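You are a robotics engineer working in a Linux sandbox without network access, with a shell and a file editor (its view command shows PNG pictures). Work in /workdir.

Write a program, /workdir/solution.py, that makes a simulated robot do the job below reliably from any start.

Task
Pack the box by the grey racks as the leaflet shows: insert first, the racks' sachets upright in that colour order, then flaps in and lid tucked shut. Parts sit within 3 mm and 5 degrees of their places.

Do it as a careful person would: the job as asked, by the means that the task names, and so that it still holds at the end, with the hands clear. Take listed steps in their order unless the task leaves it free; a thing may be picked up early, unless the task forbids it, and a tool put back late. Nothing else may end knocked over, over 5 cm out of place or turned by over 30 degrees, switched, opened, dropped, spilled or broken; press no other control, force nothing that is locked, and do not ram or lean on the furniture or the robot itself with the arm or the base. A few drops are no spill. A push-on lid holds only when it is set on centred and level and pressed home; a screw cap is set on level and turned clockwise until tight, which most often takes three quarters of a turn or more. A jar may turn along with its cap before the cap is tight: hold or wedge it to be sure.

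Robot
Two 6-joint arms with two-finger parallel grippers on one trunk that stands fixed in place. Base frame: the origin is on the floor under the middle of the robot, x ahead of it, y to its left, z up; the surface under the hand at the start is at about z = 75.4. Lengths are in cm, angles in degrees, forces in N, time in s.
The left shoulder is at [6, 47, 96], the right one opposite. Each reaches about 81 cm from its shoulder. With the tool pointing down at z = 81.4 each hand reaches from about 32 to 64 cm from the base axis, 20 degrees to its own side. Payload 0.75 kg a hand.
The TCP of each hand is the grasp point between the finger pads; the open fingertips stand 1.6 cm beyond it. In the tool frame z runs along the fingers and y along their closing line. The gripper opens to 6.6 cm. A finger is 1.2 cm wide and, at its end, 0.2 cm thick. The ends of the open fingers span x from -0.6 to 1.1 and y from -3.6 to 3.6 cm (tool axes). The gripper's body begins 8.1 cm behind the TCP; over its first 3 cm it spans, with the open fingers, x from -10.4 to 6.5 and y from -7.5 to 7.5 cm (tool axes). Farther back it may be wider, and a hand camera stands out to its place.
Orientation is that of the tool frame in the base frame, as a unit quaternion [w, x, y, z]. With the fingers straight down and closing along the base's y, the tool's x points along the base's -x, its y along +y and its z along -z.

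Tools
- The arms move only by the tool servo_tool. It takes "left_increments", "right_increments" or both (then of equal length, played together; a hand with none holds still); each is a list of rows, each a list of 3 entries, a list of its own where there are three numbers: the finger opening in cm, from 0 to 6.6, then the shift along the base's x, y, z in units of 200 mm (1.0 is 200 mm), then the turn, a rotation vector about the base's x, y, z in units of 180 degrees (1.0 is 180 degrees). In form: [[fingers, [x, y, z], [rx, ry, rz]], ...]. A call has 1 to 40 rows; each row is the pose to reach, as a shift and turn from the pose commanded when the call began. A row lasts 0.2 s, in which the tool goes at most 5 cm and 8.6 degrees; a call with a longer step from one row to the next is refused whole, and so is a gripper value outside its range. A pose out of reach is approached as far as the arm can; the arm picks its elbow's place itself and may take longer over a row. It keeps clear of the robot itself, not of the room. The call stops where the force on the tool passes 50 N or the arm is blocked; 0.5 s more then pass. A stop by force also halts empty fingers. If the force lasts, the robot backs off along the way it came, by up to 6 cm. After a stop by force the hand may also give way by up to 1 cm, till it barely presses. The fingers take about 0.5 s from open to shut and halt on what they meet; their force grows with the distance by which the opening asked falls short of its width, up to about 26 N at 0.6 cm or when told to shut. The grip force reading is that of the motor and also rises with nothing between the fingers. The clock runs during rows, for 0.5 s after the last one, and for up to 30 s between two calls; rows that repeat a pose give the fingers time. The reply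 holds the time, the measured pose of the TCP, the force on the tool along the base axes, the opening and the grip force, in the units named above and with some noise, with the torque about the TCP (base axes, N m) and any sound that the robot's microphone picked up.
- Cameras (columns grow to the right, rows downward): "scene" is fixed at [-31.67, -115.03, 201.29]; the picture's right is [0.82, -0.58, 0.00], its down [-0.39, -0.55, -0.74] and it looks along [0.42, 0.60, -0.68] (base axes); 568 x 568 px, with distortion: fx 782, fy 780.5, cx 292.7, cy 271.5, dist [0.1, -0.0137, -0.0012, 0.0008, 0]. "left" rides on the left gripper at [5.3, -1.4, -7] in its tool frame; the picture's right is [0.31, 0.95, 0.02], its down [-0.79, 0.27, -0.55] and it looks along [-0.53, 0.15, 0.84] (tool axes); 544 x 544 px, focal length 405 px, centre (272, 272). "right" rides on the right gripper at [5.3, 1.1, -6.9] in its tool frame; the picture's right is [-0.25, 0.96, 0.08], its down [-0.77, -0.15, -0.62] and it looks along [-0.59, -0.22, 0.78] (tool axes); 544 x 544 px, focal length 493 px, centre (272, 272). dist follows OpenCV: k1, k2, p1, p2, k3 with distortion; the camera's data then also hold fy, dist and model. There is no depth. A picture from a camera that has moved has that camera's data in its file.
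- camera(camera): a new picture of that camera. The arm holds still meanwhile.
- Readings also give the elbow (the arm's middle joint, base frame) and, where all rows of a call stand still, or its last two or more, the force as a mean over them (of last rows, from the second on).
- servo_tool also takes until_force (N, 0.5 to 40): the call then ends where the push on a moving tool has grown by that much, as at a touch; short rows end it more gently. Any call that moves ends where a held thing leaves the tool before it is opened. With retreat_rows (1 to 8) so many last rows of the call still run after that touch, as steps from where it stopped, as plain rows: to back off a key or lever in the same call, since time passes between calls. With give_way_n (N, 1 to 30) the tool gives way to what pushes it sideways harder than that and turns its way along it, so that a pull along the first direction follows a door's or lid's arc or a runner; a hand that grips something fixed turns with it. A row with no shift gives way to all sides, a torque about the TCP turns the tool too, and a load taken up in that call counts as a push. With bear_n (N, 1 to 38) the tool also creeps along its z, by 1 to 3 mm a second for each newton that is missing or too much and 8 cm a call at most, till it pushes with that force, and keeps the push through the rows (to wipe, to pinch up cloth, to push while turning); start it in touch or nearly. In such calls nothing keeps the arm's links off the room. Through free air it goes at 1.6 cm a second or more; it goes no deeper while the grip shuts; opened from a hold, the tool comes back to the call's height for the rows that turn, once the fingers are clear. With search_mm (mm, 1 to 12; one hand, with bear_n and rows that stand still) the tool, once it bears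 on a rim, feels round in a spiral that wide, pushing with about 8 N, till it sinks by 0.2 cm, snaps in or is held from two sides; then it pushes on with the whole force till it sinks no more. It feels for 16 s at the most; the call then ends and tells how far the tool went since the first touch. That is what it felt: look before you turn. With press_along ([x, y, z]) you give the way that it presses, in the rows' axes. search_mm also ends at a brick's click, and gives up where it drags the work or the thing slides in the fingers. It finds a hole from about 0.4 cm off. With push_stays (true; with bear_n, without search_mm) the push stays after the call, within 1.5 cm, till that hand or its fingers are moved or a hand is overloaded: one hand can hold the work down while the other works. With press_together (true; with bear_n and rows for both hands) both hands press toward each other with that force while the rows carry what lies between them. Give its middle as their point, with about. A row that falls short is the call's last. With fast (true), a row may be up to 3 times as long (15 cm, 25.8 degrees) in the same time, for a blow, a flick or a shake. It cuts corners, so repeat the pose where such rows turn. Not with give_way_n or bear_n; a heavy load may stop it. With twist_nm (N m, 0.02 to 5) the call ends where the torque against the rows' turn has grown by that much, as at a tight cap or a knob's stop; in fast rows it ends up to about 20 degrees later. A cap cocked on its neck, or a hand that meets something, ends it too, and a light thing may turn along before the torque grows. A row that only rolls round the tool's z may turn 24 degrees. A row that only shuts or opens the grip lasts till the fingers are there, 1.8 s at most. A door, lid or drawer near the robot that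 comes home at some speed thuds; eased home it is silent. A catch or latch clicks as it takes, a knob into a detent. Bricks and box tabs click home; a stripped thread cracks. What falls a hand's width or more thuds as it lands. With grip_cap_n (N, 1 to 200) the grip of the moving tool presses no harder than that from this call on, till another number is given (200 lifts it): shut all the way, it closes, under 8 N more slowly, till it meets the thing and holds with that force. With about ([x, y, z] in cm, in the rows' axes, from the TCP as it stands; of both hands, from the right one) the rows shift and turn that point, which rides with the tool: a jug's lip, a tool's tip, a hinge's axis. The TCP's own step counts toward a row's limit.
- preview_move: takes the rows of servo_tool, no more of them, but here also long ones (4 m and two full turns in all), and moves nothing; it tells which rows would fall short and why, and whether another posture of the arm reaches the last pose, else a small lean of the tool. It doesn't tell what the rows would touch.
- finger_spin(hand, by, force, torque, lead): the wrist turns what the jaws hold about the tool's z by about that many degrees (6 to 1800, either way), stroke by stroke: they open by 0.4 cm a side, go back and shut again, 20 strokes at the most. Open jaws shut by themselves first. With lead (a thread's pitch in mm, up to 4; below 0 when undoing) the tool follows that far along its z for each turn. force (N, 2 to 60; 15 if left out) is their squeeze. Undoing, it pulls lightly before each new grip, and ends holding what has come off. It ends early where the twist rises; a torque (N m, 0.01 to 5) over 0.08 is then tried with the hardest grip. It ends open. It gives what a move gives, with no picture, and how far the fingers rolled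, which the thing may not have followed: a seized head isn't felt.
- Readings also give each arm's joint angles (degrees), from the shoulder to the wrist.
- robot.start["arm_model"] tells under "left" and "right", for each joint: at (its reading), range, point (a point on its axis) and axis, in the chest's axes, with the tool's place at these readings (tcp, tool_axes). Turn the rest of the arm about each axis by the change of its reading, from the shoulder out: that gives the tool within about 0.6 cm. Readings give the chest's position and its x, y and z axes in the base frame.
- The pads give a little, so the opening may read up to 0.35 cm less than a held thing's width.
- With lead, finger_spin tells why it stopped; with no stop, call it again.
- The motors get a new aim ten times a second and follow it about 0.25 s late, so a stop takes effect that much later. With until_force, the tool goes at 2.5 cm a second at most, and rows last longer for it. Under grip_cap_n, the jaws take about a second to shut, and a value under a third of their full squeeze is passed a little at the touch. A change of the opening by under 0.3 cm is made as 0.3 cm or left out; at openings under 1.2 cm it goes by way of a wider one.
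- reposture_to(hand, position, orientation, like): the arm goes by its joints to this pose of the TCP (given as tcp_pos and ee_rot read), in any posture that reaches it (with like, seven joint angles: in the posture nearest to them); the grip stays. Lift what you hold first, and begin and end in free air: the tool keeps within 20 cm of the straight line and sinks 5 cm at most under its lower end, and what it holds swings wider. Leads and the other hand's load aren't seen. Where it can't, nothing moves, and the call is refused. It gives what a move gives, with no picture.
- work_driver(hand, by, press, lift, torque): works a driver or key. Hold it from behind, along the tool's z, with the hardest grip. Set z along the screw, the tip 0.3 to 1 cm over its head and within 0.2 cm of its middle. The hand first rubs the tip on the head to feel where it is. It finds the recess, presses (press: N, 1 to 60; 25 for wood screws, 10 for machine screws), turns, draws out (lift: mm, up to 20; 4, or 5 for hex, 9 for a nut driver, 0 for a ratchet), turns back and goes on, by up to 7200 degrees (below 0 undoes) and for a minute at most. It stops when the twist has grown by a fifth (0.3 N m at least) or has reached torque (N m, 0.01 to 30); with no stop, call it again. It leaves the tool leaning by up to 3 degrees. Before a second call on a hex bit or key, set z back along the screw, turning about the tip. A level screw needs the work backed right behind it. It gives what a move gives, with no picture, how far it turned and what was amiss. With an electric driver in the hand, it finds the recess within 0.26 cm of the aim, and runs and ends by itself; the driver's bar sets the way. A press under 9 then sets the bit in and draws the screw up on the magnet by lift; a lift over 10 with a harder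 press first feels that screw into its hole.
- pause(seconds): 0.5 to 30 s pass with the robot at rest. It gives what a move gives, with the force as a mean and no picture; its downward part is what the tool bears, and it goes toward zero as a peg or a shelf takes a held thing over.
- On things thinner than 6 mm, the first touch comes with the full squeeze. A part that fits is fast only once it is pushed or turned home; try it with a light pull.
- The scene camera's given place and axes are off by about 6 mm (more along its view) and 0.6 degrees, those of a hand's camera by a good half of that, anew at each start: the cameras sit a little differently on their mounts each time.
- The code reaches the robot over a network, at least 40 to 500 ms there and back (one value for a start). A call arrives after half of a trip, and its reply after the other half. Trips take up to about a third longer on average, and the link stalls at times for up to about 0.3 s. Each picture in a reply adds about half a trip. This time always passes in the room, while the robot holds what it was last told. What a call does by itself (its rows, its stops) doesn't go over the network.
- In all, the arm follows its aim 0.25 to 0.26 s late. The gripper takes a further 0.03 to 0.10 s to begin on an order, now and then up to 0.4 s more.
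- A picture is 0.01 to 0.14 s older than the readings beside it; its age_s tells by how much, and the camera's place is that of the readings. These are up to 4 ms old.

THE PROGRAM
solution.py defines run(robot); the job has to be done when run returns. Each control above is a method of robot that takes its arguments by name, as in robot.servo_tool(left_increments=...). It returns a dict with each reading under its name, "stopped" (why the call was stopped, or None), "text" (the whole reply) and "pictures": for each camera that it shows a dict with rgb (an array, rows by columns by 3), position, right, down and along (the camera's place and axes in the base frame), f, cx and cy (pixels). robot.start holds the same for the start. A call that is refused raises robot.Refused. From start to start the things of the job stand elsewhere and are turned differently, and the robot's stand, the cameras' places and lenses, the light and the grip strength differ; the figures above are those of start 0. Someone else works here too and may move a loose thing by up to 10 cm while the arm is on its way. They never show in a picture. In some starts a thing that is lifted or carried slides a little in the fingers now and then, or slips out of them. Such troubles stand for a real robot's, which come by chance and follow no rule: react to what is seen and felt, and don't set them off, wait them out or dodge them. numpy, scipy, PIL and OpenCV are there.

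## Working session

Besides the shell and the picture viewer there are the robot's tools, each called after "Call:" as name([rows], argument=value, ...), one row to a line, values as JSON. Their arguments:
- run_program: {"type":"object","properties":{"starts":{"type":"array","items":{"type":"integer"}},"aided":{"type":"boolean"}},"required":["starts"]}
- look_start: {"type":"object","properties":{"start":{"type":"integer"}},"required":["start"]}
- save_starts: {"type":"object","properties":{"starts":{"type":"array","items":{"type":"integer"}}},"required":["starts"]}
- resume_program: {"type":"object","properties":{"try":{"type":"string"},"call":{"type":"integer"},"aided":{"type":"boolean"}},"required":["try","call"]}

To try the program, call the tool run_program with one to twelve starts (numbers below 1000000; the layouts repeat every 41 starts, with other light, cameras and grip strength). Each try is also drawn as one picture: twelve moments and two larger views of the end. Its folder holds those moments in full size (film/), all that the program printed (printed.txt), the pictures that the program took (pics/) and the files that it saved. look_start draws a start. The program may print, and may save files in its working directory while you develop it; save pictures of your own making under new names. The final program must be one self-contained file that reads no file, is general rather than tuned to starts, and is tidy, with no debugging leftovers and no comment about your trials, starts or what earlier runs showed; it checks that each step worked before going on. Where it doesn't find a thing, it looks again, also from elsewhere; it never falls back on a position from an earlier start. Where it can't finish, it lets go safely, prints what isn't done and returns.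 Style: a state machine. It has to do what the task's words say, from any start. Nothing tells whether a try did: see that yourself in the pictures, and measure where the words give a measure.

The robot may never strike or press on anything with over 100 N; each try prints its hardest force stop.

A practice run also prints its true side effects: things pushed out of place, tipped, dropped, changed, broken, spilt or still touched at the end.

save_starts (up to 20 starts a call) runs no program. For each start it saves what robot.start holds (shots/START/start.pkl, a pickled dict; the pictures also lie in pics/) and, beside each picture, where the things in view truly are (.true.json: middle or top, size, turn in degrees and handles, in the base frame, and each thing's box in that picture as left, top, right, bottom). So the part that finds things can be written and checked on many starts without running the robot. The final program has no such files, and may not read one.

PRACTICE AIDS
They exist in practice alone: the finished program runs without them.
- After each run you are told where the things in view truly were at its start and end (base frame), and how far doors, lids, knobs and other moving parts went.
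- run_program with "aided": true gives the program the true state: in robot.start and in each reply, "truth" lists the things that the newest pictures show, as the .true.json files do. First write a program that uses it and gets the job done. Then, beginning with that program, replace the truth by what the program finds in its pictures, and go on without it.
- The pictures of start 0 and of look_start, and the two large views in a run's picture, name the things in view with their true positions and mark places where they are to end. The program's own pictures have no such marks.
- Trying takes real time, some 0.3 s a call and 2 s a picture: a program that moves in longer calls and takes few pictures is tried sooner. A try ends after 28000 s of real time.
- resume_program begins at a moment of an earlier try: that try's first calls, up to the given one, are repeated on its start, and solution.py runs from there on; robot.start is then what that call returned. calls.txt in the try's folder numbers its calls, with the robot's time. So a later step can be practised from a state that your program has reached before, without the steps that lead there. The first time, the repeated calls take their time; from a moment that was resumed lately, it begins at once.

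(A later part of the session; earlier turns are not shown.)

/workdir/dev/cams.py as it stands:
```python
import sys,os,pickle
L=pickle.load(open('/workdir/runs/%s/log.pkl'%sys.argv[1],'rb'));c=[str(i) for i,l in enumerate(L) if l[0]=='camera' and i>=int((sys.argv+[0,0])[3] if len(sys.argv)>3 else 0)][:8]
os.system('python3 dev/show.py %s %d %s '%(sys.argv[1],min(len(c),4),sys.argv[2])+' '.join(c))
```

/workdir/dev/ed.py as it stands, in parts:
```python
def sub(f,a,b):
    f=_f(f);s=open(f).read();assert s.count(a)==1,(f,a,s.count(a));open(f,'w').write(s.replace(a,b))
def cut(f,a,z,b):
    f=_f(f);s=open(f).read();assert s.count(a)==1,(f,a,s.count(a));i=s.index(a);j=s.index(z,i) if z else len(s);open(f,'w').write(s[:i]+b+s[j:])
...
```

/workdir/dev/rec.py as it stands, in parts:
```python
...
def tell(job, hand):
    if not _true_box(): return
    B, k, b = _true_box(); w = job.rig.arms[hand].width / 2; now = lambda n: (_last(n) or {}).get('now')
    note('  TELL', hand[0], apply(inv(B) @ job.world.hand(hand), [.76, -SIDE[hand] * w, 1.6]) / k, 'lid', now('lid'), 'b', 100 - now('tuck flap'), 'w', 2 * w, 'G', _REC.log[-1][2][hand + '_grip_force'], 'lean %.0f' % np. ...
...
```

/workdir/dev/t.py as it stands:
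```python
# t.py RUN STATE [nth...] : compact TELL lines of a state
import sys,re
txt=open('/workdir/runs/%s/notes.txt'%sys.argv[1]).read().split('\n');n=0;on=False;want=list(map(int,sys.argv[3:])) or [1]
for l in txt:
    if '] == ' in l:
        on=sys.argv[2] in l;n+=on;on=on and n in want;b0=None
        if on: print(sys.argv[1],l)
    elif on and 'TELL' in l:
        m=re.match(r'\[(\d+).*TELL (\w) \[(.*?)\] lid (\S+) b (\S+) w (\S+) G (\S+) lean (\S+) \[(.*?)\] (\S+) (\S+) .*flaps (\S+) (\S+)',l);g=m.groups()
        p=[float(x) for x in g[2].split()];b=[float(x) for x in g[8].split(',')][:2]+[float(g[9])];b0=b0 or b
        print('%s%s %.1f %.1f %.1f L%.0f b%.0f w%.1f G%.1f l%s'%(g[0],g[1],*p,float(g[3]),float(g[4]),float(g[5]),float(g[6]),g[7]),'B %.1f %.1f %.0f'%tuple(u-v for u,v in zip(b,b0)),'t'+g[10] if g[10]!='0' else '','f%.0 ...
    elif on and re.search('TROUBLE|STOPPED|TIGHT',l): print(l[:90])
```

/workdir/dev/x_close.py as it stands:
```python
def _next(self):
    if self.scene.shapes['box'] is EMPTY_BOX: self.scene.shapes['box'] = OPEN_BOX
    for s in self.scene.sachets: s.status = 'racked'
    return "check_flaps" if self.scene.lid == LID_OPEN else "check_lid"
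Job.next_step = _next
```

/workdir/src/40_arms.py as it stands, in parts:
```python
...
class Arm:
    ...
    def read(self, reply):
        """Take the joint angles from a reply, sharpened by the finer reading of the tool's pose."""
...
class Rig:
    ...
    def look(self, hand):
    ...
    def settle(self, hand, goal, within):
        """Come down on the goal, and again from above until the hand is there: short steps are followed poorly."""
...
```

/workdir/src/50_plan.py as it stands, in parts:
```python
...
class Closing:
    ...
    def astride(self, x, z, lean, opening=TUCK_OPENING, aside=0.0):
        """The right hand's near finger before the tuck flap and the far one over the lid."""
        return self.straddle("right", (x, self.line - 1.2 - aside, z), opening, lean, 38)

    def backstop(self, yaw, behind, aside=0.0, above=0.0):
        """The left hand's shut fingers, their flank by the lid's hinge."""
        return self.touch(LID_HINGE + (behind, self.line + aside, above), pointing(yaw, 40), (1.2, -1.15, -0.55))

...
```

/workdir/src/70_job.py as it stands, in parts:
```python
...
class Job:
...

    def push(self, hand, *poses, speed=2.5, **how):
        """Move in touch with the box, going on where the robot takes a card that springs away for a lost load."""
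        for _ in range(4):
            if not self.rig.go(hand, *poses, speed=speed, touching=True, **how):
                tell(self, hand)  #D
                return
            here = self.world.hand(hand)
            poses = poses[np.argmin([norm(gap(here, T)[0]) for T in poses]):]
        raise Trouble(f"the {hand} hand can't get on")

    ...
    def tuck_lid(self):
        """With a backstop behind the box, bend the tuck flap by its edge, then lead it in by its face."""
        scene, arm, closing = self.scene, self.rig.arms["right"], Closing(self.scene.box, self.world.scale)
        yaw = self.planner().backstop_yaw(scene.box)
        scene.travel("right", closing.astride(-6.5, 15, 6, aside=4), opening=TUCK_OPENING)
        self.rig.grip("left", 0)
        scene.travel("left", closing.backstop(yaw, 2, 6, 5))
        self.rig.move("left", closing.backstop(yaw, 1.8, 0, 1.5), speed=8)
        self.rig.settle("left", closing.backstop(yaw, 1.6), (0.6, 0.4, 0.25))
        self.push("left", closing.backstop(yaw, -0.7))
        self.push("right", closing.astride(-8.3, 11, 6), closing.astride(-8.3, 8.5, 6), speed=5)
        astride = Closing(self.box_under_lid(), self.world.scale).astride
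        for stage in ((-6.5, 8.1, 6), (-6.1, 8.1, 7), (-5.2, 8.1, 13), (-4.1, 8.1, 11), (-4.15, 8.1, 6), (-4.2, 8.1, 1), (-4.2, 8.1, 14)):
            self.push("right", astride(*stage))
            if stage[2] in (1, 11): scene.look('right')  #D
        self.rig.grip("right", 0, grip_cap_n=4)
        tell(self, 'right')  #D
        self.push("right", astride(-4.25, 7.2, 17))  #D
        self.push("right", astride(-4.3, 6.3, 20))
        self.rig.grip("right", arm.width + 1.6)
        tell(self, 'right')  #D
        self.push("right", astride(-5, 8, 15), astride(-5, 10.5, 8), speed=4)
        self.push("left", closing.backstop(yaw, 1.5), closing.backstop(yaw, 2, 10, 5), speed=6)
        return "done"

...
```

```bash
cd /workdir && cat src/40_arms.py && cat dev/rec.py
```

```text
# ---------------------------------------------------------------- the robot

class Trouble(Exception):
    """A step did not work."""


class Arm:
    """One arm's kinematics, its readings and the play that friction gives its joints."""

    JOINTS = [0, 1, 3, 4, 5, 6]

    def __init__(self, start, hand):
        model = start["arm_model"][hand]
        chest = pose(Rotation.from_matrix(np.transpose(start["chest axes"])).as_rotvec(degrees=True),
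                     start["chest position"])
        self.hand = hand
        self.home = np.array(model["at"])[self.JOINTS]
        self.range = np.array(model["range"])[self.JOINTS]
        self.points = apply(chest, model["point"])[self.JOINTS]
        self.axes = unit(np.array(model["axis"])[self.JOINTS] @ chest[:3, :3].T)
        self.tool = chest @ pose(Rotation.from_matrix(np.transpose(model["tool_axes"])).as_rotvec(degrees=True),
                                 model["tcp"])
        self.shoulder, elbow, wrist = self.points[[1, 2, 4]]
        self.span = norm(elbow - self.shoulder) + norm(wrist - elbow)
        self.wrist = apply(inv(self.tool), wrist)
        self.lead = np.zeros(6)
        self.opening = float(np.clip(start[hand + "_gripper_width"], 0, 6.6))
        self.mount = None
        self.read(start)

    def read(self, reply):
        """Take the joint angles from a reply, sharpened by the finer reading of the tool's pose."""
        joints = np.array(reply[self.hand + "_joint angles"])[self.JOINTS]
        T, J = self.forward(joints, slopes=True)
        weights = np.array([50, 50, 50, 8, 8, 8])
        A = np.vstack([J * weights[:, None], 20 * np.eye(6)])
        b = np.r_[np.concatenate(gap(T, read_pose(reply, self.hand))) * weights, np.zeros(6)]
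        self.joints = joints + np.linalg.lstsq(A, b, rcond=None)[0]
        self.width = reply[self.hand + "_gripper_width"]
        self.force = reply[self.hand + "_grip_force"]
        self.squeezes = self.force > 2
        self.reading = read_pose(reply, self.hand)

    def forward(self, joints, slopes=False):
        T, axes, points = np.eye(4), [], []
        for axis, point, angle in zip(self.axes, self.points, joints - self.home):
            axes.append(T[:3, :3] @ axis)
            points.append(apply(T, point))
            link = pose(axis * angle)
            link[:3, 3] = point - link[:3, :3] @ point
            T = T @ link
        T = T @ self.tool
        if not slopes:
            return T
        return T, np.hstack([np.radians(np.cross(axes, T[:3, 3] - points)), axes]).T

    def inverse(self, goal, joints):
        """The joint angles near the given ones that reach the goal, or None."""
        weights = np.array([1, 1, 1, 0.3, 0.3, 0.3])
        for _ in range(40):
            T, J = self.forward(joints, slopes=True)
            error, J = np.concatenate(gap(T, goal)) * weights, J * weights[:, None]
            if norm(error) < 0.003:
                return joints
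            step = np.linalg.solve(J.T @ J + 1e-5 * np.eye(6), J.T @ error)
            joints = np.clip(joints + step * min(1, 15 / np.abs(step).max()), self.range[:, 0] + 3, self.range[:, 1] - 3)
        return None

    def slack_in_reach(self, T):
        """How much farther the wrist could be from the shoulder."""
        return self.span - norm(apply(T, self.wrist) - self.shoulder)

    def play(self, T):
        """How far each joint's aim must lead before it moves; the shoulder's grows with its load."""
        out = norm((apply(T, self.wrist) - self.shoulder)[:2])
        return np.array([0.07, max(0.4, 0.0235 * out), 0.35, 0.15, 0.15, 0.05])

    def aims(self, path):
        """Aims that lead each joint through the path of joint angles in spite of its play and its lag."""
        at, lead, step, aims = self.joints, self.lead, np.zeros(6), []
        for joints in path:
            if ((np.abs(step) > 2) & (step * (joints - at) < 0)).any():
                aims += [at + lead] * 2
            step = joints - at
            goes = (np.abs(step) > 0.08) | (step * lead > 1e-4)
            lead = np.where(goes, np.sign(step) * self.play(self.forward(joints)), lead)
            if not aims and np.abs(lead - self.lead).max() > 0.5:
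                aims.append(at + lead)
            at = np.where(goes, joints, at)
            aims.append(at + lead)
        return aims, lead


class World:
    """A Kalman filter over the arms' errors, the table's height, the scale and the things' places."""

    WOBBLE = np.array([0.07, 0.07, 0.05, 0.2, 0.2, 0.2])
    THINGS = ("box", "insert")

    def __init__(self, arms):
        self.arms = arms
        priors = {"table": ([75.2], [1.0]), "scale": ([1.0], [0.025])}
        for hand in HANDS:
            priors[hand, "joints"] = np.zeros(6), [0.6, 1.0, 1.2, 1.5, 2.5, 3.5]
            priors[hand, "base"] = np.zeros(3), [0.3, 0.3, 0.3]
            priors[hand, "wobble"] = np.zeros(6), self.WOBBLE
        for name in self.THINGS:
            priors[name] = np.zeros(3), [1, 1, 1]
        ends = np.cumsum([len(mean) for mean, _ in priors.values()])
        self.part = {key: slice(end - len(priors[key][0]), end) for key, end in zip(priors, ends)}
        self.x = np.concatenate([mean for mean, _ in priors.values()])
        self.P = spread(*np.concatenate([sigma for _, sigma in priors.values()]))

    @property
    def scale(self):
        return self.x[self.part["scale"]][0]

    @property
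    def table(self):
        return self.x[self.part["table"]][0]

    def thing(self, name, x=None):
        x = self.x if x is None else x
        px, py, yaw = x[self.part[name]]
        return pose((0, 0, yaw), (px, py, x[self.part["table"]][0]))

    def hand(self, hand, joints=None, x=None):
        """The true pose of a hand's tool."""
        x, arm = self.x if x is None else x, self.arms[hand]
        T = arm.forward((arm.joints if joints is None else joints) + x[self.part[hand, "joints"]])
        wobble = x[self.part[hand, "wobble"]]
        return moved(T, x[self.part[hand, "base"]] + wobble[:3], wobble[3:])

    def joints_for(self, hand, T, near):
        """The joint readings at which a hand is truly at T, or None."""
        offsets, base, wobble = (self.x[self.part[hand, key]] for key in ("joints", "base", "wobble"))
        joints = self.arms[hand].inverse(moved(T, -base - wobble[:3], -wobble[3:]), near + offsets)
        return None if joints is None else joints - offsets

    def camera(self, picture, x=None):
        return self.hand(picture.hand, picture.joints, x) @ self.arms[picture.hand].mount

    def view(self, picture, T, x=None):
        """The pose T in a picture's camera axes, in nominal lengths."""
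        x = self.x if x is None else x
        seen = inv(self.camera(picture, x)) @ T
        seen[:3, 3] /= x[self.part["scale"]][0]
        return seen

    def unview(self, picture, seen):
        T = seen.copy()
        T[:3, 3] *= self.scale
        return self.camera(picture) @ T

    def fade(self, key, keep, sigmas):
        part = self.part[key]
        self.P[part, :] *= keep
        self.P[:, part] *= keep
        self.P[part, part] += spread(*sigmas)

    def hand_went(self, hand, distance):
        keep = np.exp(-distance / 25)
        self.x[self.part[hand, "wobble"]] *= keep
        self.fade((hand, "wobble"), keep, self.WOBBLE * np.sqrt(1 - keep ** 2))

    def put(self, name, T, doubt):
        """Take a thing to be about at T, whatever was known of it."""
        self.x[self.part[name]] = T[0, 3], T[1, 3], yaw_of(T)
        self.fade(name, 0, (doubt, doubt, 5 * doubt))

    def loosen(self, name, doubt):
        self.fade(name, 1, (doubt, doubt, 5 * doubt))

    def expect(self, name, picture):
        """A thing's expected pose in a picture, its slopes by the state and its covariance."""
        expected = self.view(picture, self.thing(name))
        A = np.zeros((6, len(self.x)))
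        for key in ("table", "scale", name, *((picture.hand, k) for k in ("joints", "base", "wobble"))):
            for i in range(len(self.x))[self.part[key]]:
                x = self.x.copy()
                x[i] += 1e-3
                A[:, i] = difference(expected, self.view(picture, self.thing(name, x), x)) / 1e-3
        return expected, A, A @ self.P @ A.T + spread(0.03, 0.03, 0.04, 0.2, 0.2, 0.1)

    def measure(self, name, picture, shape, least=0.6, widths=(8, 5, 3, 2, 1.2), start=None):
        """Fit a thing in a picture and learn from it if the fit is good. Gives the fit, or None."""
        expected, A, cov = self.expect(name, picture)
        fit = fit_shape(picture, shape, expected, cov, widths, start)
        if fit.support < least or fit.change @ np.linalg.solve(cov, fit.change) > 60:
            return None
        gain = self.P @ A.T @ np.linalg.inv(cov)
        self.x += gain @ fit.change
        self.P -= gain @ (cov - fit.cov) @ gain.T
        self.P = (self.P + self.P.T) / 2
        return fit


class Rig:
    """Moves the hands to true poses and takes their pictures."""

    def __init__(self, robot):
        self.robot = robot
        self.arms = {hand: Arm(robot.start, hand) for hand in HANDS}
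        self.world = World(self.arms)

    def look(self, hand):
        arm = self.arms[hand]
        raw = self.robot.camera(camera=hand)["pictures"][hand]
        picture = Picture(raw, hand, arm.joints)
        if arm.mount is None:
            axes = Rotation.from_matrix(np.column_stack([raw["right"], raw["down"], raw["along"]]))
            given = inv(arm.reading) @ pose(axes.as_rotvec(degrees=True), raw["position"])
            arm.mount = camera_on_hand(picture, given, arm.width)
            if arm.mount is None:
                raise Trouble(f"the {hand} camera doesn't show its fingers")
        for piece in FINGER_PIECES:
            for corners in both_sides([np.add(piece, [0, arm.width / 2, 0])]):
                picture.cover(apply(inv(arm.mount), corners))
        return picture

    def path(self, hand, poses, speed):
        """Joint angles, one set a row, along straight lines through the poses; None if out of reach."""
        here, joints, path = self.world.hand(hand), self.arms[hand].joints, []
        for goal in poses:
            by, turn = gap(here, goal)
            rows = int(np.ceil(max(norm(by) / (0.2 * speed), norm(turn) / min(7.0, 0.6 * speed + 1), 1e-6)))
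            for part in np.arange(1, rows + 1) / rows:
                joints = self.world.joints_for(hand, moved(here, part * by, part * turn), joints)
                if joints is None:
                    return None
                path.append(joints)
            here = goal
        return path

    def go(self, hand, *poses, **how):
        return self.go_both({hand: poses}, **how)

    def go_both(self, routes, speed=16.0, opening=None, rest=1, touching=False, **options):
        """Take each hand through its poses. Gives the reason if the robot stopped early."""
        aimed, leads, before = {}, {}, {}
        for hand, poses in routes.items():
            arm, path = self.arms[hand], self.path(hand, poses, speed)
            if path is None:
                raise Trouble(f"a place is out of the {hand} hand's reach")
            aims, leads[hand] = arm.aims(path)
            aimed[hand] = self.within_row_limits(arm, [arm.joints + arm.lead] + aims)
            before[hand] = arm.joints
            arm.opening = arm.opening if opening is None else float(opening)
        length = max(len(aims) for aims in aimed.values()) + rest
        stopped = None
        for first in range(0, length - 1, 40):
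            rows = {}
            for hand, aims in aimed.items():
                arm = self.arms[hand]
                base, *goals = [arm.forward(aims[min(i, len(aims) - 1)]) for i in range(first, min(first + 41, length))]
                rows[hand + "_increments"] = [[arm.opening, (by / 20).tolist(), (turn / 180).tolist()]
                                              for by, turn in (gap(base, goal) for goal in goals)]
            reply = self.robot.servo_tool(**rows, **options)
            for arm in self.arms.values():
                arm.read(reply)
            stopped = reply["stopped"] or ("a row fell short" if "hand out of reach" in reply["text"] else None)
            if stopped:
                break
        for hand, aims in aimed.items():
            arm = self.arms[hand]
            behind, play = aims[-1] - arm.joints, arm.play(arm.reading)
            went = arm.joints - before[hand]
            if stopped:
                arm.lead = np.zeros(6)
            elif touching:
                arm.lead = behind
            else:
                far, slid = np.ptp(aims, axis=0) > 2 * play + 0.5, np.abs(went) > 0.12
                arm.lead = np.select([far, slid], [leads[hand], np.sign(went) * play], behind).clip(-play, play)
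            self.world.hand_went(hand, np.abs(went).max())
        return stopped

    @staticmethod
    def within_row_limits(arm, aims):
        out = aims[:1]
        for a, b in zip(aims, aims[1:]):
            by, turn = gap(arm.forward(a), arm.forward(b))
            out += list(np.linspace(a, b, int(max(norm(by) / 4.6, norm(turn) / 8.0, np.abs(b - a).max() / 15)) + 2)[1:])
        return out

    def move(self, hand, *poses, **how):
        stopped = self.go(hand, *poses, **how)
        if stopped:
            raise Trouble(f"the {hand} hand was stopped: {stopped}")

    def lift(self, hand, height, **how):
        self.move(hand, moved(self.world.hand(hand), (0, 0, height)), **how)

    def settle(self, hand, goal, within):
        """Come down on the goal, and again from above until the hand is there: short steps are followed poorly."""
        for hops in range(8):
            self.move(hand, *[moved(goal, (0, 0, 1.4))] * (hops > 0), goal, speed=4.5, rest=0)
            error = apply(rot_z(-yaw_of(goal)), gap(goal, self.world.hand(hand))[0])
            note('  settle', hand[0], hops, error)  #D
            if (np.abs(error) < np.multiply(within, 1 + 0.12 * hops)).all():
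                break

    def grip(self, hand, opening, **options):
        """Work the fingers with the arm at rest. Gives the opening that they reach."""
        self.go(hand, opening=opening, rest=3, touching=True, **options)
        return self.arms[hand].width



# ---- development recorder
import pickle as _pickle, traceback as _tb, time as _time
class _Rec:
    def __init__(s, robot):
        s._r = robot; s.start = robot.start; s.Refused = robot.Refused; s.log = [('start', {}, robot.start)]; s.lines = []; s.t = 0
    def __getattr__(s, name):
        def call(**kw):
            try: r = getattr(s._r, name)(**kw)
            except s.Refused as e:
                s.log.append((name, kw, {'refused': str(e)})); note('REFUSED', e); raise
            s.log.append((name, kw, r)); s.t = r.get('time_s', s.t)
            if r.get('stopped'): note('STOPPED', r['stopped'])
            odd = [l for l in r.get('text', '').split('\n') if not l.startswith(('left_', 'right_', 'time_s', 'chest', 'taken', 'left joints', 'right joints', 'truth'))]
            if odd: note('TEXT', *odd)
            return r
        return call
_REC = None
def note(*a):
    with np.printoptions(precision=2, suppress=True, linewidth=200):
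        _REC.lines.append('[%d %.0fs] ' % (len(_REC.log) - 1, _REC.t) + ' '.join('%.2f' % x if isinstance(x, float) else str(x) for x in a))
def true_things(name, r=None):
    r = r or next(r for _, _, r in _REC.log[::-1] if r.get('truth'))
    return [t for t in r.get('truth', []) if t['name'].endswith(name)]
_measure = World.measure
def _m(self, name, picture, *a, **k):
    f = _measure(self, name, picture, *a, **k)
    note('  measure', name, picture.hand, *((float(f.support), f.count, f.change) if f else ('FAIL',)), '->', self.x[self.part[name]], 'z', float(self.table), 'k %.3f' % self.scale)
    if f: mark(picture, f.pose, a[0])
    return f
World.measure = _m
import io as _io, base64 as _b64, zlib as _zl
_c = [[x, 0, z] for x, z in ((-SACHET_X, 0), (SACHET_X, 0), (SACHET_X, -5.9), (-SACHET_X, -5.9))]
_SACH = Shape([[_c[i], _c[(i + 1) % 4]] for i in range(4)], step=.3)
def mark(picture, T, shape=_SACH):
    r = next(r for _, k, r in _REC.log[::-1] if k.get('camera') == picture.hand)
    r.setdefault('marks', []).append(picture.outline(shape, T)[1])
def compare(job, name, T):
    rs = [r for _, _, r in _REC.log[::-1] if r.get('truth')]
    if not rs: return
    b = next(t for r in rs for t in true_things('variety box', r)); k = b['size'][0] / 14
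    B = pose((0, 0, b['yaw'] + 90), b['centre']) @ shift(z=-3.3 * k)
    mine = apply(inv(job.scene.box), T[:3, 3]); c = [apply(inv(B), t['centre']) for t in true_things(name, rs[0])]
    note('  CMP', name, 'mine', mine, 'true-mine', min(c, key=lambda c: norm(c - mine)) - mine if c else None)
def _last(name):
    return next((t for _, _, r in _REC.log[::-1] if r.get('truth') for t in true_things(name, r)), None)
def _true_box():
    b = _last('variety box')
    if b: k = b['size'][0] / 14; return pose((0, 0, b['yaw'] + 90), b['centre']) @ shift(z=-3.3 * k), k, b
def _true_sachets():
    B, k, b = _true_box(); out = {}; iy = apply(inv(B), _last('insert')['centre'])[1]
    for t in true_things('sachet'):
        c = apply(inv(B), t['corners']); m = apply(inv(B), t['centre']); i = int(round(4.5 - m[1] / RIB_PITCH / k))
        if 0 <= i < 10 and abs(m[0]) < 2 and m[2] >= out.get(i, [0] * 3)[2]:
            out[i] = m[0], m[1] - iy - (4.5 - i) * RIB_PITCH * k, m[2], np.degrees(np.arctan(np.linalg.lstsq(np.c_[c[:, [2, 0]], np.ones(4)], c[:, 1], rcond=None)[0][0])) if np.abs(c[:, 2] - m[2]).min() > 2.3 else np.nan
    return out
def sachets(job):
    if _true_box(): note('  SACHETS', ' '.join('%d(%.2f %.2f %.0f)' % (i, s[0], s[1], s[3]) for i, s in sorted(_true_sachets().items())), 'ins', apply(inv(_true_box()[0]), _last('insert')['centre']))
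def trace(job, tag):
    if not _true_box(): return
    b = _true_box()[2]; s = job.sachet; T = _true_sachets()
    if job.grip is not None: job._g = job.grip
    note('  TRACE', tag, 'ctl', difference(job.seat(s), job.world.hand(job.hand) @ job._g)[:3], 'roll %.0f' % np.degrees(job.world.hand(job.hand)[2, 1]), 'true', np.array(T.get(s.slot, ())), 'prev', np.array(T.get(s.slot - 1, [0] * 4))[[1, 3]], b['centre'], b['yaw'], b['tilt'])
def hang(job):
    if not _true_box(): return
    B, k, _ = _true_box(); M = inv(job.scene.box) @ job.held()
    a = min((apply(inv(B @ M), t['corners'] + [t['centre']]) for t in true_things('sachet')), key=lambda a: norm(a[4] + [0, 0, 3]))
    note('  HANG', a[4] + [0, 0, 2.95 * k], 'bot', a[a[:, 2] < -4.4, 1], 'top', a[a[:, 2] > -1.4, 1])
_TOP = Shape([[_c[0], _c[1]]], step=1.2)
def top_note(job, s, *q):
    t = _true_sachets().get(s.slot, [np.nan] * 4) if _true_box() else [np.nan] * 4
    note('  TOP', s.slot, np.array(s.offset), 'q', np.array(q), 'true', np.array(t), 'ins', job.scene.insert_in_box[:2, 3])
def tell(job, hand):
    if not _true_box(): return
    B, k, b = _true_box(); w = job.rig.arms[hand].width / 2; now = lambda n: (_last(n) or {}).get('now')
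    note('  TELL', hand[0], apply(inv(B) @ job.world.hand(hand), [.76, -SIDE[hand] * w, 1.6]) / k, 'lid', now('lid'), 'b', 100 - now('tuck flap'), 'w', 2 * w, 'G', _REC.log[-1][2][hand + '_grip_force'], 'lean %.0f' % np.degrees(SIDE[hand] * np.arctan2(*(inv(B) @ job.world.hand(hand))[[2, 0], 1] * [1, SIDE[hand]])), b['centre'], b['yaw'], b['tilt'], _REC.log[-1][2].get('heard') or '', 'flaps', now('left dust flap'), now('right dust flap'))
def _safe(f):
    def g(*a, **k):
        try: f(*a, **k)
        except Exception as e: _REC.lines.append('[0 0s] DEVERR %s %r' % (f.__name__, e))
    return g
for _n in 'note mark compare sachets trace hang top_note tell'.split(): globals()[_n] = _safe(globals()[_n])
class _P(_pickle.Pickler):
    def persistent_id(s, o):
        if o is _REC: return '_REC'
        if isinstance(o, type) and globals().get(o.__name__) is o and o is not Rotation: return o.__name__
class _U(_pickle.Unpickler):
    def persistent_load(s, n): return globals()[n]
_SNAPS = {}
def snapshot(job, state):
    f = _io.BytesIO(); _P(f).dump(job); _SNAPS[len(_REC.log) - 1] = (state, f.getvalue())
    if state != 'next_step': note('==', state, *([job.sachet.slot, job.sachet.hand] if job.sachet else []))
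_RESUME = None
def _resume(robot):
    job = _U(_io.BytesIO(_zl.decompress(_b64.b64decode(_RESUME[1])))).load(); job.run(_RESUME[0])
_run = _resume if _RESUME else run
def run(robot):
    global _REC
    _REC = _Rec(robot); t0 = _time.time(); c0 = _time.process_time()
    try: _run(_REC)
    except BaseException:
        note(_tb.format_exc()); print(_tb.format_exc()[-300:])
    finally:
        note('real', _time.time() - t0, 'cpu', _time.process_time() - c0)
        if not getattr(robot, 'replay', False) is True:
            _pickle.dump(_REC.log, open('log.pkl', 'wb')); _pickle.dump(_SNAPS, open('snaps.pkl', 'wb')); open('notes.txt', 'w').write('\n'.join(_REC.lines) + '\n')
```

```bash
cd /workdir && ls runs | tail -30; for r in 047_* 049_*; do :; done; for r in $(ls runs | grep -E '^04[79]'); do python3 dev/t.py $r tuck_lid; done; python3 dev/t.py 038_start0 tuck_lid; for r in $(ls runs | grep -E '^048'); do grep '==' runs/$r/notes.txt | grep -m1 tuck_lid; done
```

```text
044_start25
044_start3
044_start39
044_start5
045_start14
045_start18
045_start26
045_start34
045_start36
045_start4
045_start7
045_start8
046_start41
046_start45
046_start46
046_start49
046_start56
046_start59
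046_start74
046_start75
047_start59
048_start41
048_start45
048_start46
048_start49
048_start53
048_start74
048_start75
048_start80
049_start41
047_start59 [0 0s] == tuck_lid
6l 6.2 -0.2 6.2 L29 b38 w0.0 G3.5 l0 B 0.0 0.0 0  
7r -7.6 0.2 7.9 L10 b38 w4.6 G0.0 l9 B 0.0 0.0 0  
8r -6.8 0.1 7.8 L10 b38 w4.6 G0.2 l9 B 0.0 0.0 0  
9r -6.5 0.2 7.7 L9 b38 w4.6 G0.0 l9 B 0.1 0.0 0  
10r -6.2 0.1 7.6 L9 b42 w4.6 G0.1 l9 B 0.1 0.0 -1  
11r -6.1 0.2 7.6 L9 b47 w4.6 G0.9 l9 B 0.2 0.1 -1  
12r -5.3 0.1 7.5 L12 b78 w4.6 G0.5 l16 B 0.2 0.1 -1  
13r -4.7 0.1 7.5 L13 b99 w4.6 G1.0 l19 B 0.3 0.0 -1  
15r -4.7 0.1 8.1 L16 b99 w4.6 G0.9 l12 B 0.3 0.1 -1  
16r -4.6 0.2 8.0 L13 b97 w4.6 G0.7 l7 B 0.3 0.1 -1  
17r -4.8 0.3 8.1 L10 b90 w4.6 G1.1 l2 B 0.4 0.1 -1  
19r -4.8 0.3 8.0 L10 b90 w4.6 G1.3 l7 B 0.4 0.1 0  
20r -4.5 0.4 8.4 L12 b104 w2.9 G4.3 l8 B 0.8 0.2 1  
22r -4.5 0.4 7.8 L9 b103 w2.9 G3.6 l10 B 0.8 0.3 0  
23r -4.7 0.4 7.0 L3 b93 w2.9 G3.2 l11 B 1.1 0.3 2  
25r -5.0 0.5 7.0 L2 b92 w4.1 G0.6 l11 B 0.6 0.2 -1  
26r -4.8 0.1 9.7 L2 b92 w4.1 G0.1 l8 B 0.5 0.1 0  
27l 7.9 9.5 11.2 L2 b92 w0.0 G3.2 l-0 B 0.5 0.1 0  
049_start41 [0 0s] == tuck_lid
6l 5.6 1.1 5.2 L26 b40 w0.0 G23.1 l-0 B 0.0 0.0 0  
7r -7.9 1.3 8.2 L14 b40 w4.8 G0.1 l6 B 0.0 0.0 0  
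9r -6.8 1.2 7.5 L10 b40 w4.8 G0.1 l6 B 0.0 0.0 0  
10r -6.4 1.3 7.5 L11 b42 w4.8 G0.1 l7 B 0.0 0.0 0  
11r -5.5 1.3 7.4 L15 b78 w4.5 G0.8 l13 B 0.1 0.1 0  
12r -4.8 1.3 7.5 L16 b102 w4.5 G0.7 l11 B 0.2 0.1 0  
14r -5.0 1.2 7.5 L13 b96 w4.5 G1.3 l6 B 0.2 0.1 -1  
15r -5.2 1.4 7.4 L7 b70 w4.5 G1.4 l1 B 0.3 0.1 0  
17r -5.0 1.2 7.3 L4 b39 w4.5 G1.8 l14 B 0.3 0.1 -1  
18r -5.1 1.2 7.5 L6 b39 w2.6 G3.2 l14 B 0.8 0.3 0  
19r -5.0 1.2 6.9 L2 b40 w2.1 G3.4 l16 B 0.8 0.4 0  
20r -5.1 1.3 6.7 L1 b32 w1.5 G3.5 l20 B 1.0 0.5 0  
21r -5.2 1.3 6.5 L1 b34 w3.1 G1.9 l20 B 0.9 0.5 0  
22r -4.7 1.4 9.9 L16 b36 w3.1 G0.0 l8 B 0.3 0.0 0  
23l 7.6 10.9 10.2 L16 b36 w0.0 G22.7 l-1 B 0.2 0.0 0  
038_start0 [405 604s] == tuck_lid
[84 208s] == tuck_lid
[88 182s] == tuck_lid
[90 218s] == tuck_lid
[86 176s] == tuck_lid
[117 228s] == tuck_lid
[90 193s] == tuck_lid
[84 183s] == tuck_lid
[90 203s] == tuck_lidTraceback (most recent call last):
  File "/workdir/dev/t.py", line 9, in <module>
    m=re.match(r'\[(\d+).*TELL (\w) \[(.*?)\] lid (\S+) b (\S+) w (\S+) G (\S+) lean (\S+) \[(.*?)\] (\S+) (\S+) .*flaps (\S+) (\S+)',l);g=m.groups()
                                                                                                                                           ^^^^^^^^
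AttributeError: 'NoneType' object has no attribute 'groups'
```

```bash
cd /workdir && grep -E "UNDER|settle" runs/049_start41/notes.txt | cut -c1-260; cat src/20_shapes.py | sed -n 1,164p | grep -n -i -B1 -A8 "def lid_pose\|def lid_parts\|^LID\b\|^LID =" | head -80; grep -n -A6 "def pointing" src/10_geom.py; python3 dev/cams.py 049_start41 400
```

```text
[5 222s]   settle l 0 [-0.17 -0.    0.05]
[8 228s]   UNDER [0.86 0.85 0.88 0.91 0.91 0.91 0.91 0.91 0.9  0.91] [-0.52  0.24 -0.09  0.    0.   -0.41] far [-8.76  0.96  0.07] angle [-0.21 13.98 -0.03]
47-
48:def lid_pose(angle):
49-    """Axes of the lid in the box: origin on the hinge, the lid lying along -x."""
50-    return pose((0, angle, 0), LID_HINGE)
51-
52-
53-def tuck_pose(angle, bend):
54-    """Axes of the tuck flap in the box: origin on its crease, the flap lying along -x."""
55-    return lid_pose(angle) @ pose((0, -bend, 0), (-LID_LENGTH, 0, 0))
56-
--
64-
65:def lid_parts(angle, bend):
66-    hinge = LID_HINGE + [0, 6.88, 0]
67-    crease, tip, far = apply(tuck_pose(angle, bend), [[0, 6.9, 0], [-TUCK_LENGTH, 5.8, 0], [-TUCK_LENGTH, 6.9, 0]])
68-    flip = np.array([1, -1, 1])
69-    return (both_sides([[hinge, crease]]) + [[crease, crease * flip], [tip, tip * flip]],
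70-            [[hinge, hinge * flip, crease], [crease, crease * flip, far]])
71-
72-
73-BOX_WALLS = [np.multiply(wall, [BOX_X * side, BOX_Y * side, BOX_Z]) for side in (1, -1)
--
152-BOX_AND_LID = box_shape(flaps=None)
153:LID = Shape(*(apply(inv(lid_pose(0)), parts) for parts in lid_parts(0, TUCK_OPEN)), step=0.25)
154-BOX_BODY = Shape(box_shape(lid=None, flaps=None).edges, box_shape(lid=(12, TUCK_OPEN), flaps=None).faces)
155-INSERT = insert_shape()
156-RIBS = insert_shape(in_box=True)
157-LEAFLET = leaflet_shape()
158-SACHET = sachet_shape()
159-SACHET_BORDER = lattice(np.linspace(-4, 4, 30), 0, [-0.25, -0.45])
160-SACHET_BODY = lattice([-SACHET_X, SACHET_X], [-0.4, 0.4], [0, -SACHET_HEIGHT])
161-
85:def pointing(yaw=0.0, pitch=0.0):
86-    """Fingers down, swung forward by pitch and then turned to the left by yaw."""
87-    return rot_z(yaw) @ rot_y(180 - pitch)
88-
89-
90-def lattice(xs, ys, zs):
91-    return np.array(list(itertools.product(*map(np.atleast_1d, (xs, ys, zs)))), float)
```

View /workdir/out/m.png

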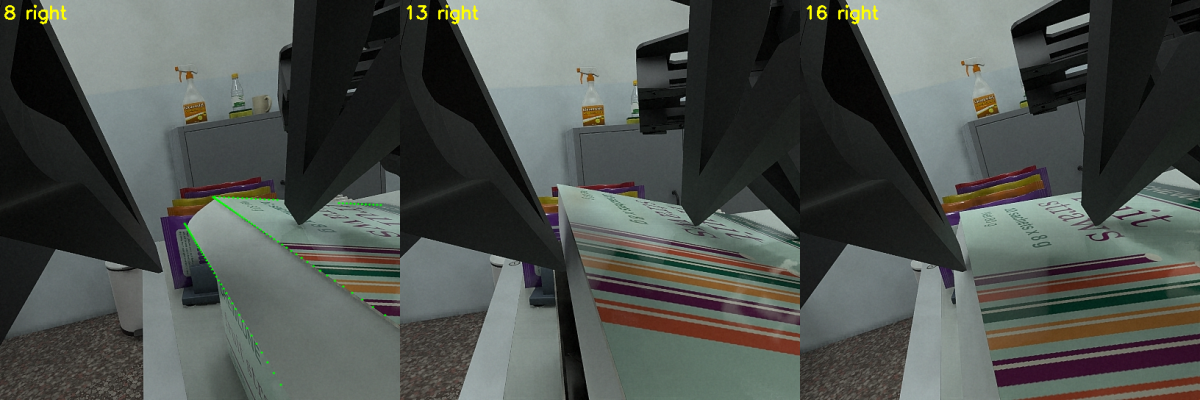

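```bash
cd /workdir && cat dev/ed.py && cat dev/build.py && python3 - <<'E'
exec(open('dev/ed.py').read())
sub(70,'''    def push(self, hand, *poses, speed=2.5, **how):''','''    def push(self, hand, *poses, speed=2.5, touching=True, **how):''')
sub(70,'speed=speed, touching=True, **how):\n                tell','speed=speed, touching=touching, **how):\n                tell')
cut(70,'        for stage in ((-6.5, 8.1, 6)','        self.push("left", closing.backstop(yaw, 1.5), closing','''        self.rig.settle("right", astride(-6.8, 8.1, 6), (0.4, 0.25, 0.2))
        tell(self, 'right')  #D
        self.push("right", astride(-6.2, 8.1, 6), astride(-5.6, 7.7, 11), astride(-4.95, 7.5, 12), touching=False)
        scene.look('right')  #D
        for stage in ((-4.55, 7.5, 7.5), (-4.35, 7.2, 8), (-4.5, 6.8, 8), (-5.3, 6.9, 6), (-6.3, 6.5, 6)):
            self.push("right", astride(*stage))
        self.push("right", astride(-7.3, 8, 6), astride(-7.3, 12, 6), speed=4)
''')
E
python3 dev/build.py dev/x_close.py resume 048_start41 84
```

```text
def sub(f,a,b):
    f=_f(f);s=open(f).read();assert s.count(a)==1,(f,a,s.count(a));open(f,'w').write(s.replace(a,b))
def cut(f,a,z,b):
    f=_f(f);s=open(f).read();assert s.count(a)==1,(f,a,s.count(a));i=s.index(a);j=s.index(z,i) if z else len(s);open(f,'w').write(s[:i]+b+s[j:])
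def _f(f):
    import glob;return glob.glob('/workdir/src/%d_*.py'%f)[0] if isinstance(f,int) else '/workdir/'+f
# build.py [final] | [extra.py ...] [resume RUN CALL [STATE]]
import sys,glob,pickle,zlib,base64
a=sys.argv[1:];s=''.join(open(f).read() for f in sorted(glob.glob('/workdir/src/*.py')))
if a[:1]==['final']: s=''.join(l for l in s.splitlines(True) if not l.rstrip().endswith('#D'))
else:
    while a and a[0].endswith('.py'): s+='\n\n'+open(a.pop(0)).read()
    r=open('/workdir/dev/rec.py').read()
    if a:
        st,b=pickle.load(open(glob.glob('/workdir/runs/'+a[1]+'*')[0]+'/snaps.pkl','rb'))[int(a[2])]
        r=r.replace('_RESUME = None','_RESUME = (%r, %r)'%((a[3:]+[st])[0],base64.b64encode(zlib.compress(b))))
    s+=r
compile(s,'solution.py','exec');open('/workdir/solution.py','w').write(s)
```

Call:
resume_program(try="048_start41", call=84, aided=true)

```text
start 41: the program ran to its end; ended at 251 s after 19 calls; force stops 0; side effects: none; picture: runs/050_start41/film.png
truly, at the start (base frame, cm): variety box middle [42.1, -5.0, 78.7], turned -96.0 degrees; slotted insert middle [48.4, 19.1, 76.7], turned 73.0 degrees; orange sachet middle [34.6, 16.8, 79.1]; orange sachet middle [32.5, -28.4, 79.1]; lemon sachet middle [35.6, 19.8, 79.1]; lemon sachet middle [31.4, -31.3, 79.1]; apple sachet middle [34.8, -22.6, 79.1]; apple sachet middle [33.7, -25.5, 79.1]; berry sachet middle [37.6, 25.7, 79.1]; berry sachet middle [35.9, -19.7, 79.1]; grape sachet middle [33.6, 13.9, 79.1]; grape sachet middle [37.5, 22.4, 79.1]; variety box left dust flap middle [43.1, 2.5, 83.1], turned to 118.0 degrees (shut 0.0, open 150.0); variety box tuck flap middle [51.3, -6.0, 92.4], turned to 62.0 degrees (shut 10.0, open 80.0); variety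 box lid middle [49.4, -5.8, 86.8], turned to 115.0 degrees (shut 0.0, open 115.0); variety box right dust flap middle [41.5, -12.5, 83.1], turned to 118.0 degrees (shut 0.0, open 150.0)
truly, at the end (base frame, cm): variety box middle [35.0, 0.2, 78.7], turned -94.0 degrees; slotted insert middle [48.4, 19.1, 76.7], turned 73.0 degrees; orange sachet middle [34.6, 16.8, 79.1]; orange sachet middle [32.5, -28.4, 79.1]; lemon sachet middle [35.6, 19.8, 79.1]; lemon sachet middle [31.4, -31.3, 79.1]; apple sachet middle [34.8, -22.6, 79.1]; apple sachet middle [33.7, -25.5, 79.1]; berry sachet middle [37.6, 25.7, 79.1]; berry sachet middle [35.9, -19.7, 79.1]; grape sachet middle [33.6, 13.9, 79.1]; grape sachet middle [37.5, 22.4, 79.1]; variety box tuck flap middle [30.1, 0.5, 81.4], turned to 8.8 degrees (shut 10.0, open 80.0); variety box lid middle [35.1, 0.2, 82.2], turned to 1.2 degrees (shut 0.0, open 115.0); variety box left dust flap middle [35.7, 5.9, 82.0], turned to 1.3 degrees (shut 0.0, open 150.0); sachet rack middle [35.6, 19.8, 76.8], turned -109.0 degrees
truly, parts that move: variety box left dust flap turns from 0 (shut) to 150 (open) degrees: 118 at the start, 1.3 to 118 on the way, 1.3 at the end; variety box tuck flap turns from 10 (shut) to 80 (open) degrees: 62 at the start, 2.3 to 62 on the way, 8.8 at the end; variety box lid turns from 0 (shut) to 115 (open) degrees: 115 at the start, 1.2 to 115 on the way, 1.2 at the end; variety box right dust flap turns from 0 (shut) to 150 (open) degrees: 118 at the start, 1.3 to 118 on the way, 1.3 at the end
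```

```bash
cd /workdir && python3 dev/t.py 050_start41 tuck_lid; grep -E "UNDER|settle" runs/050_start41/notes.txt | cut -c1-200
```

```text
050_start41 [0 0s] == tuck_lid
6l 5.6 1.1 5.2 L26 b40 w0.0 G23.5 l0 B 0.0 0.0 0  
7r -8.1 1.2 8.2 L13 b40 w4.8 G0.1 l6 B 0.0 0.0 0  
10r -6.7 1.7 8.2 L16 b40 w4.8 G0.2 l6 B 0.0 0.0 0  
11r -5.4 1.6 7.7 L18 b78 w4.5 G1.7 l12 B 0.0 0.1 -1  
13r -5.0 1.6 7.2 L10 b93 w4.5 G0.7 l7 B 0.2 0.0 1  
14r -5.0 1.5 7.2 L10 b95 w4.5 G1.3 l7 B 0.3 0.1 0  
15r -4.9 1.6 6.8 L7 b98 w4.5 G1.3 l8 B 0.3 0.1 1  
16r -5.0 1.6 6.7 L6 b94 w4.5 G1.5 l6 B 0.2 0.0 1  
17r -5.4 1.6 6.5 L1 b91 w4.5 G0.1 l6 B -0.4 0.1 1  
18r -6.4 1.5 11.4 L1 b91 w4.5 G0.1 l6 B -0.5 0.1 1  
19l 8.5 10.7 10.3 L1 b91 w0.0 G22.9 l-0 B -0.5 0.1 1  
[5 222s]   settle l 0 [-0.06 -0.    0.1 ]
[8 228s]   UNDER [0.86 0.86 0.87 0.9  0.91 0.91 0.91 0.91 0.91 0.91] [-0.42  0.15  0.11  0.    0.   -0.67] far [-8.91  0.99  0.04] angle [-0.59 12.44 -0.06]
[9 230s]   settle r 0 [-0.36  0.19 -0.4 ]
[10 232s]   settle r 1 [ 0.09 -0.22  0.14]
```

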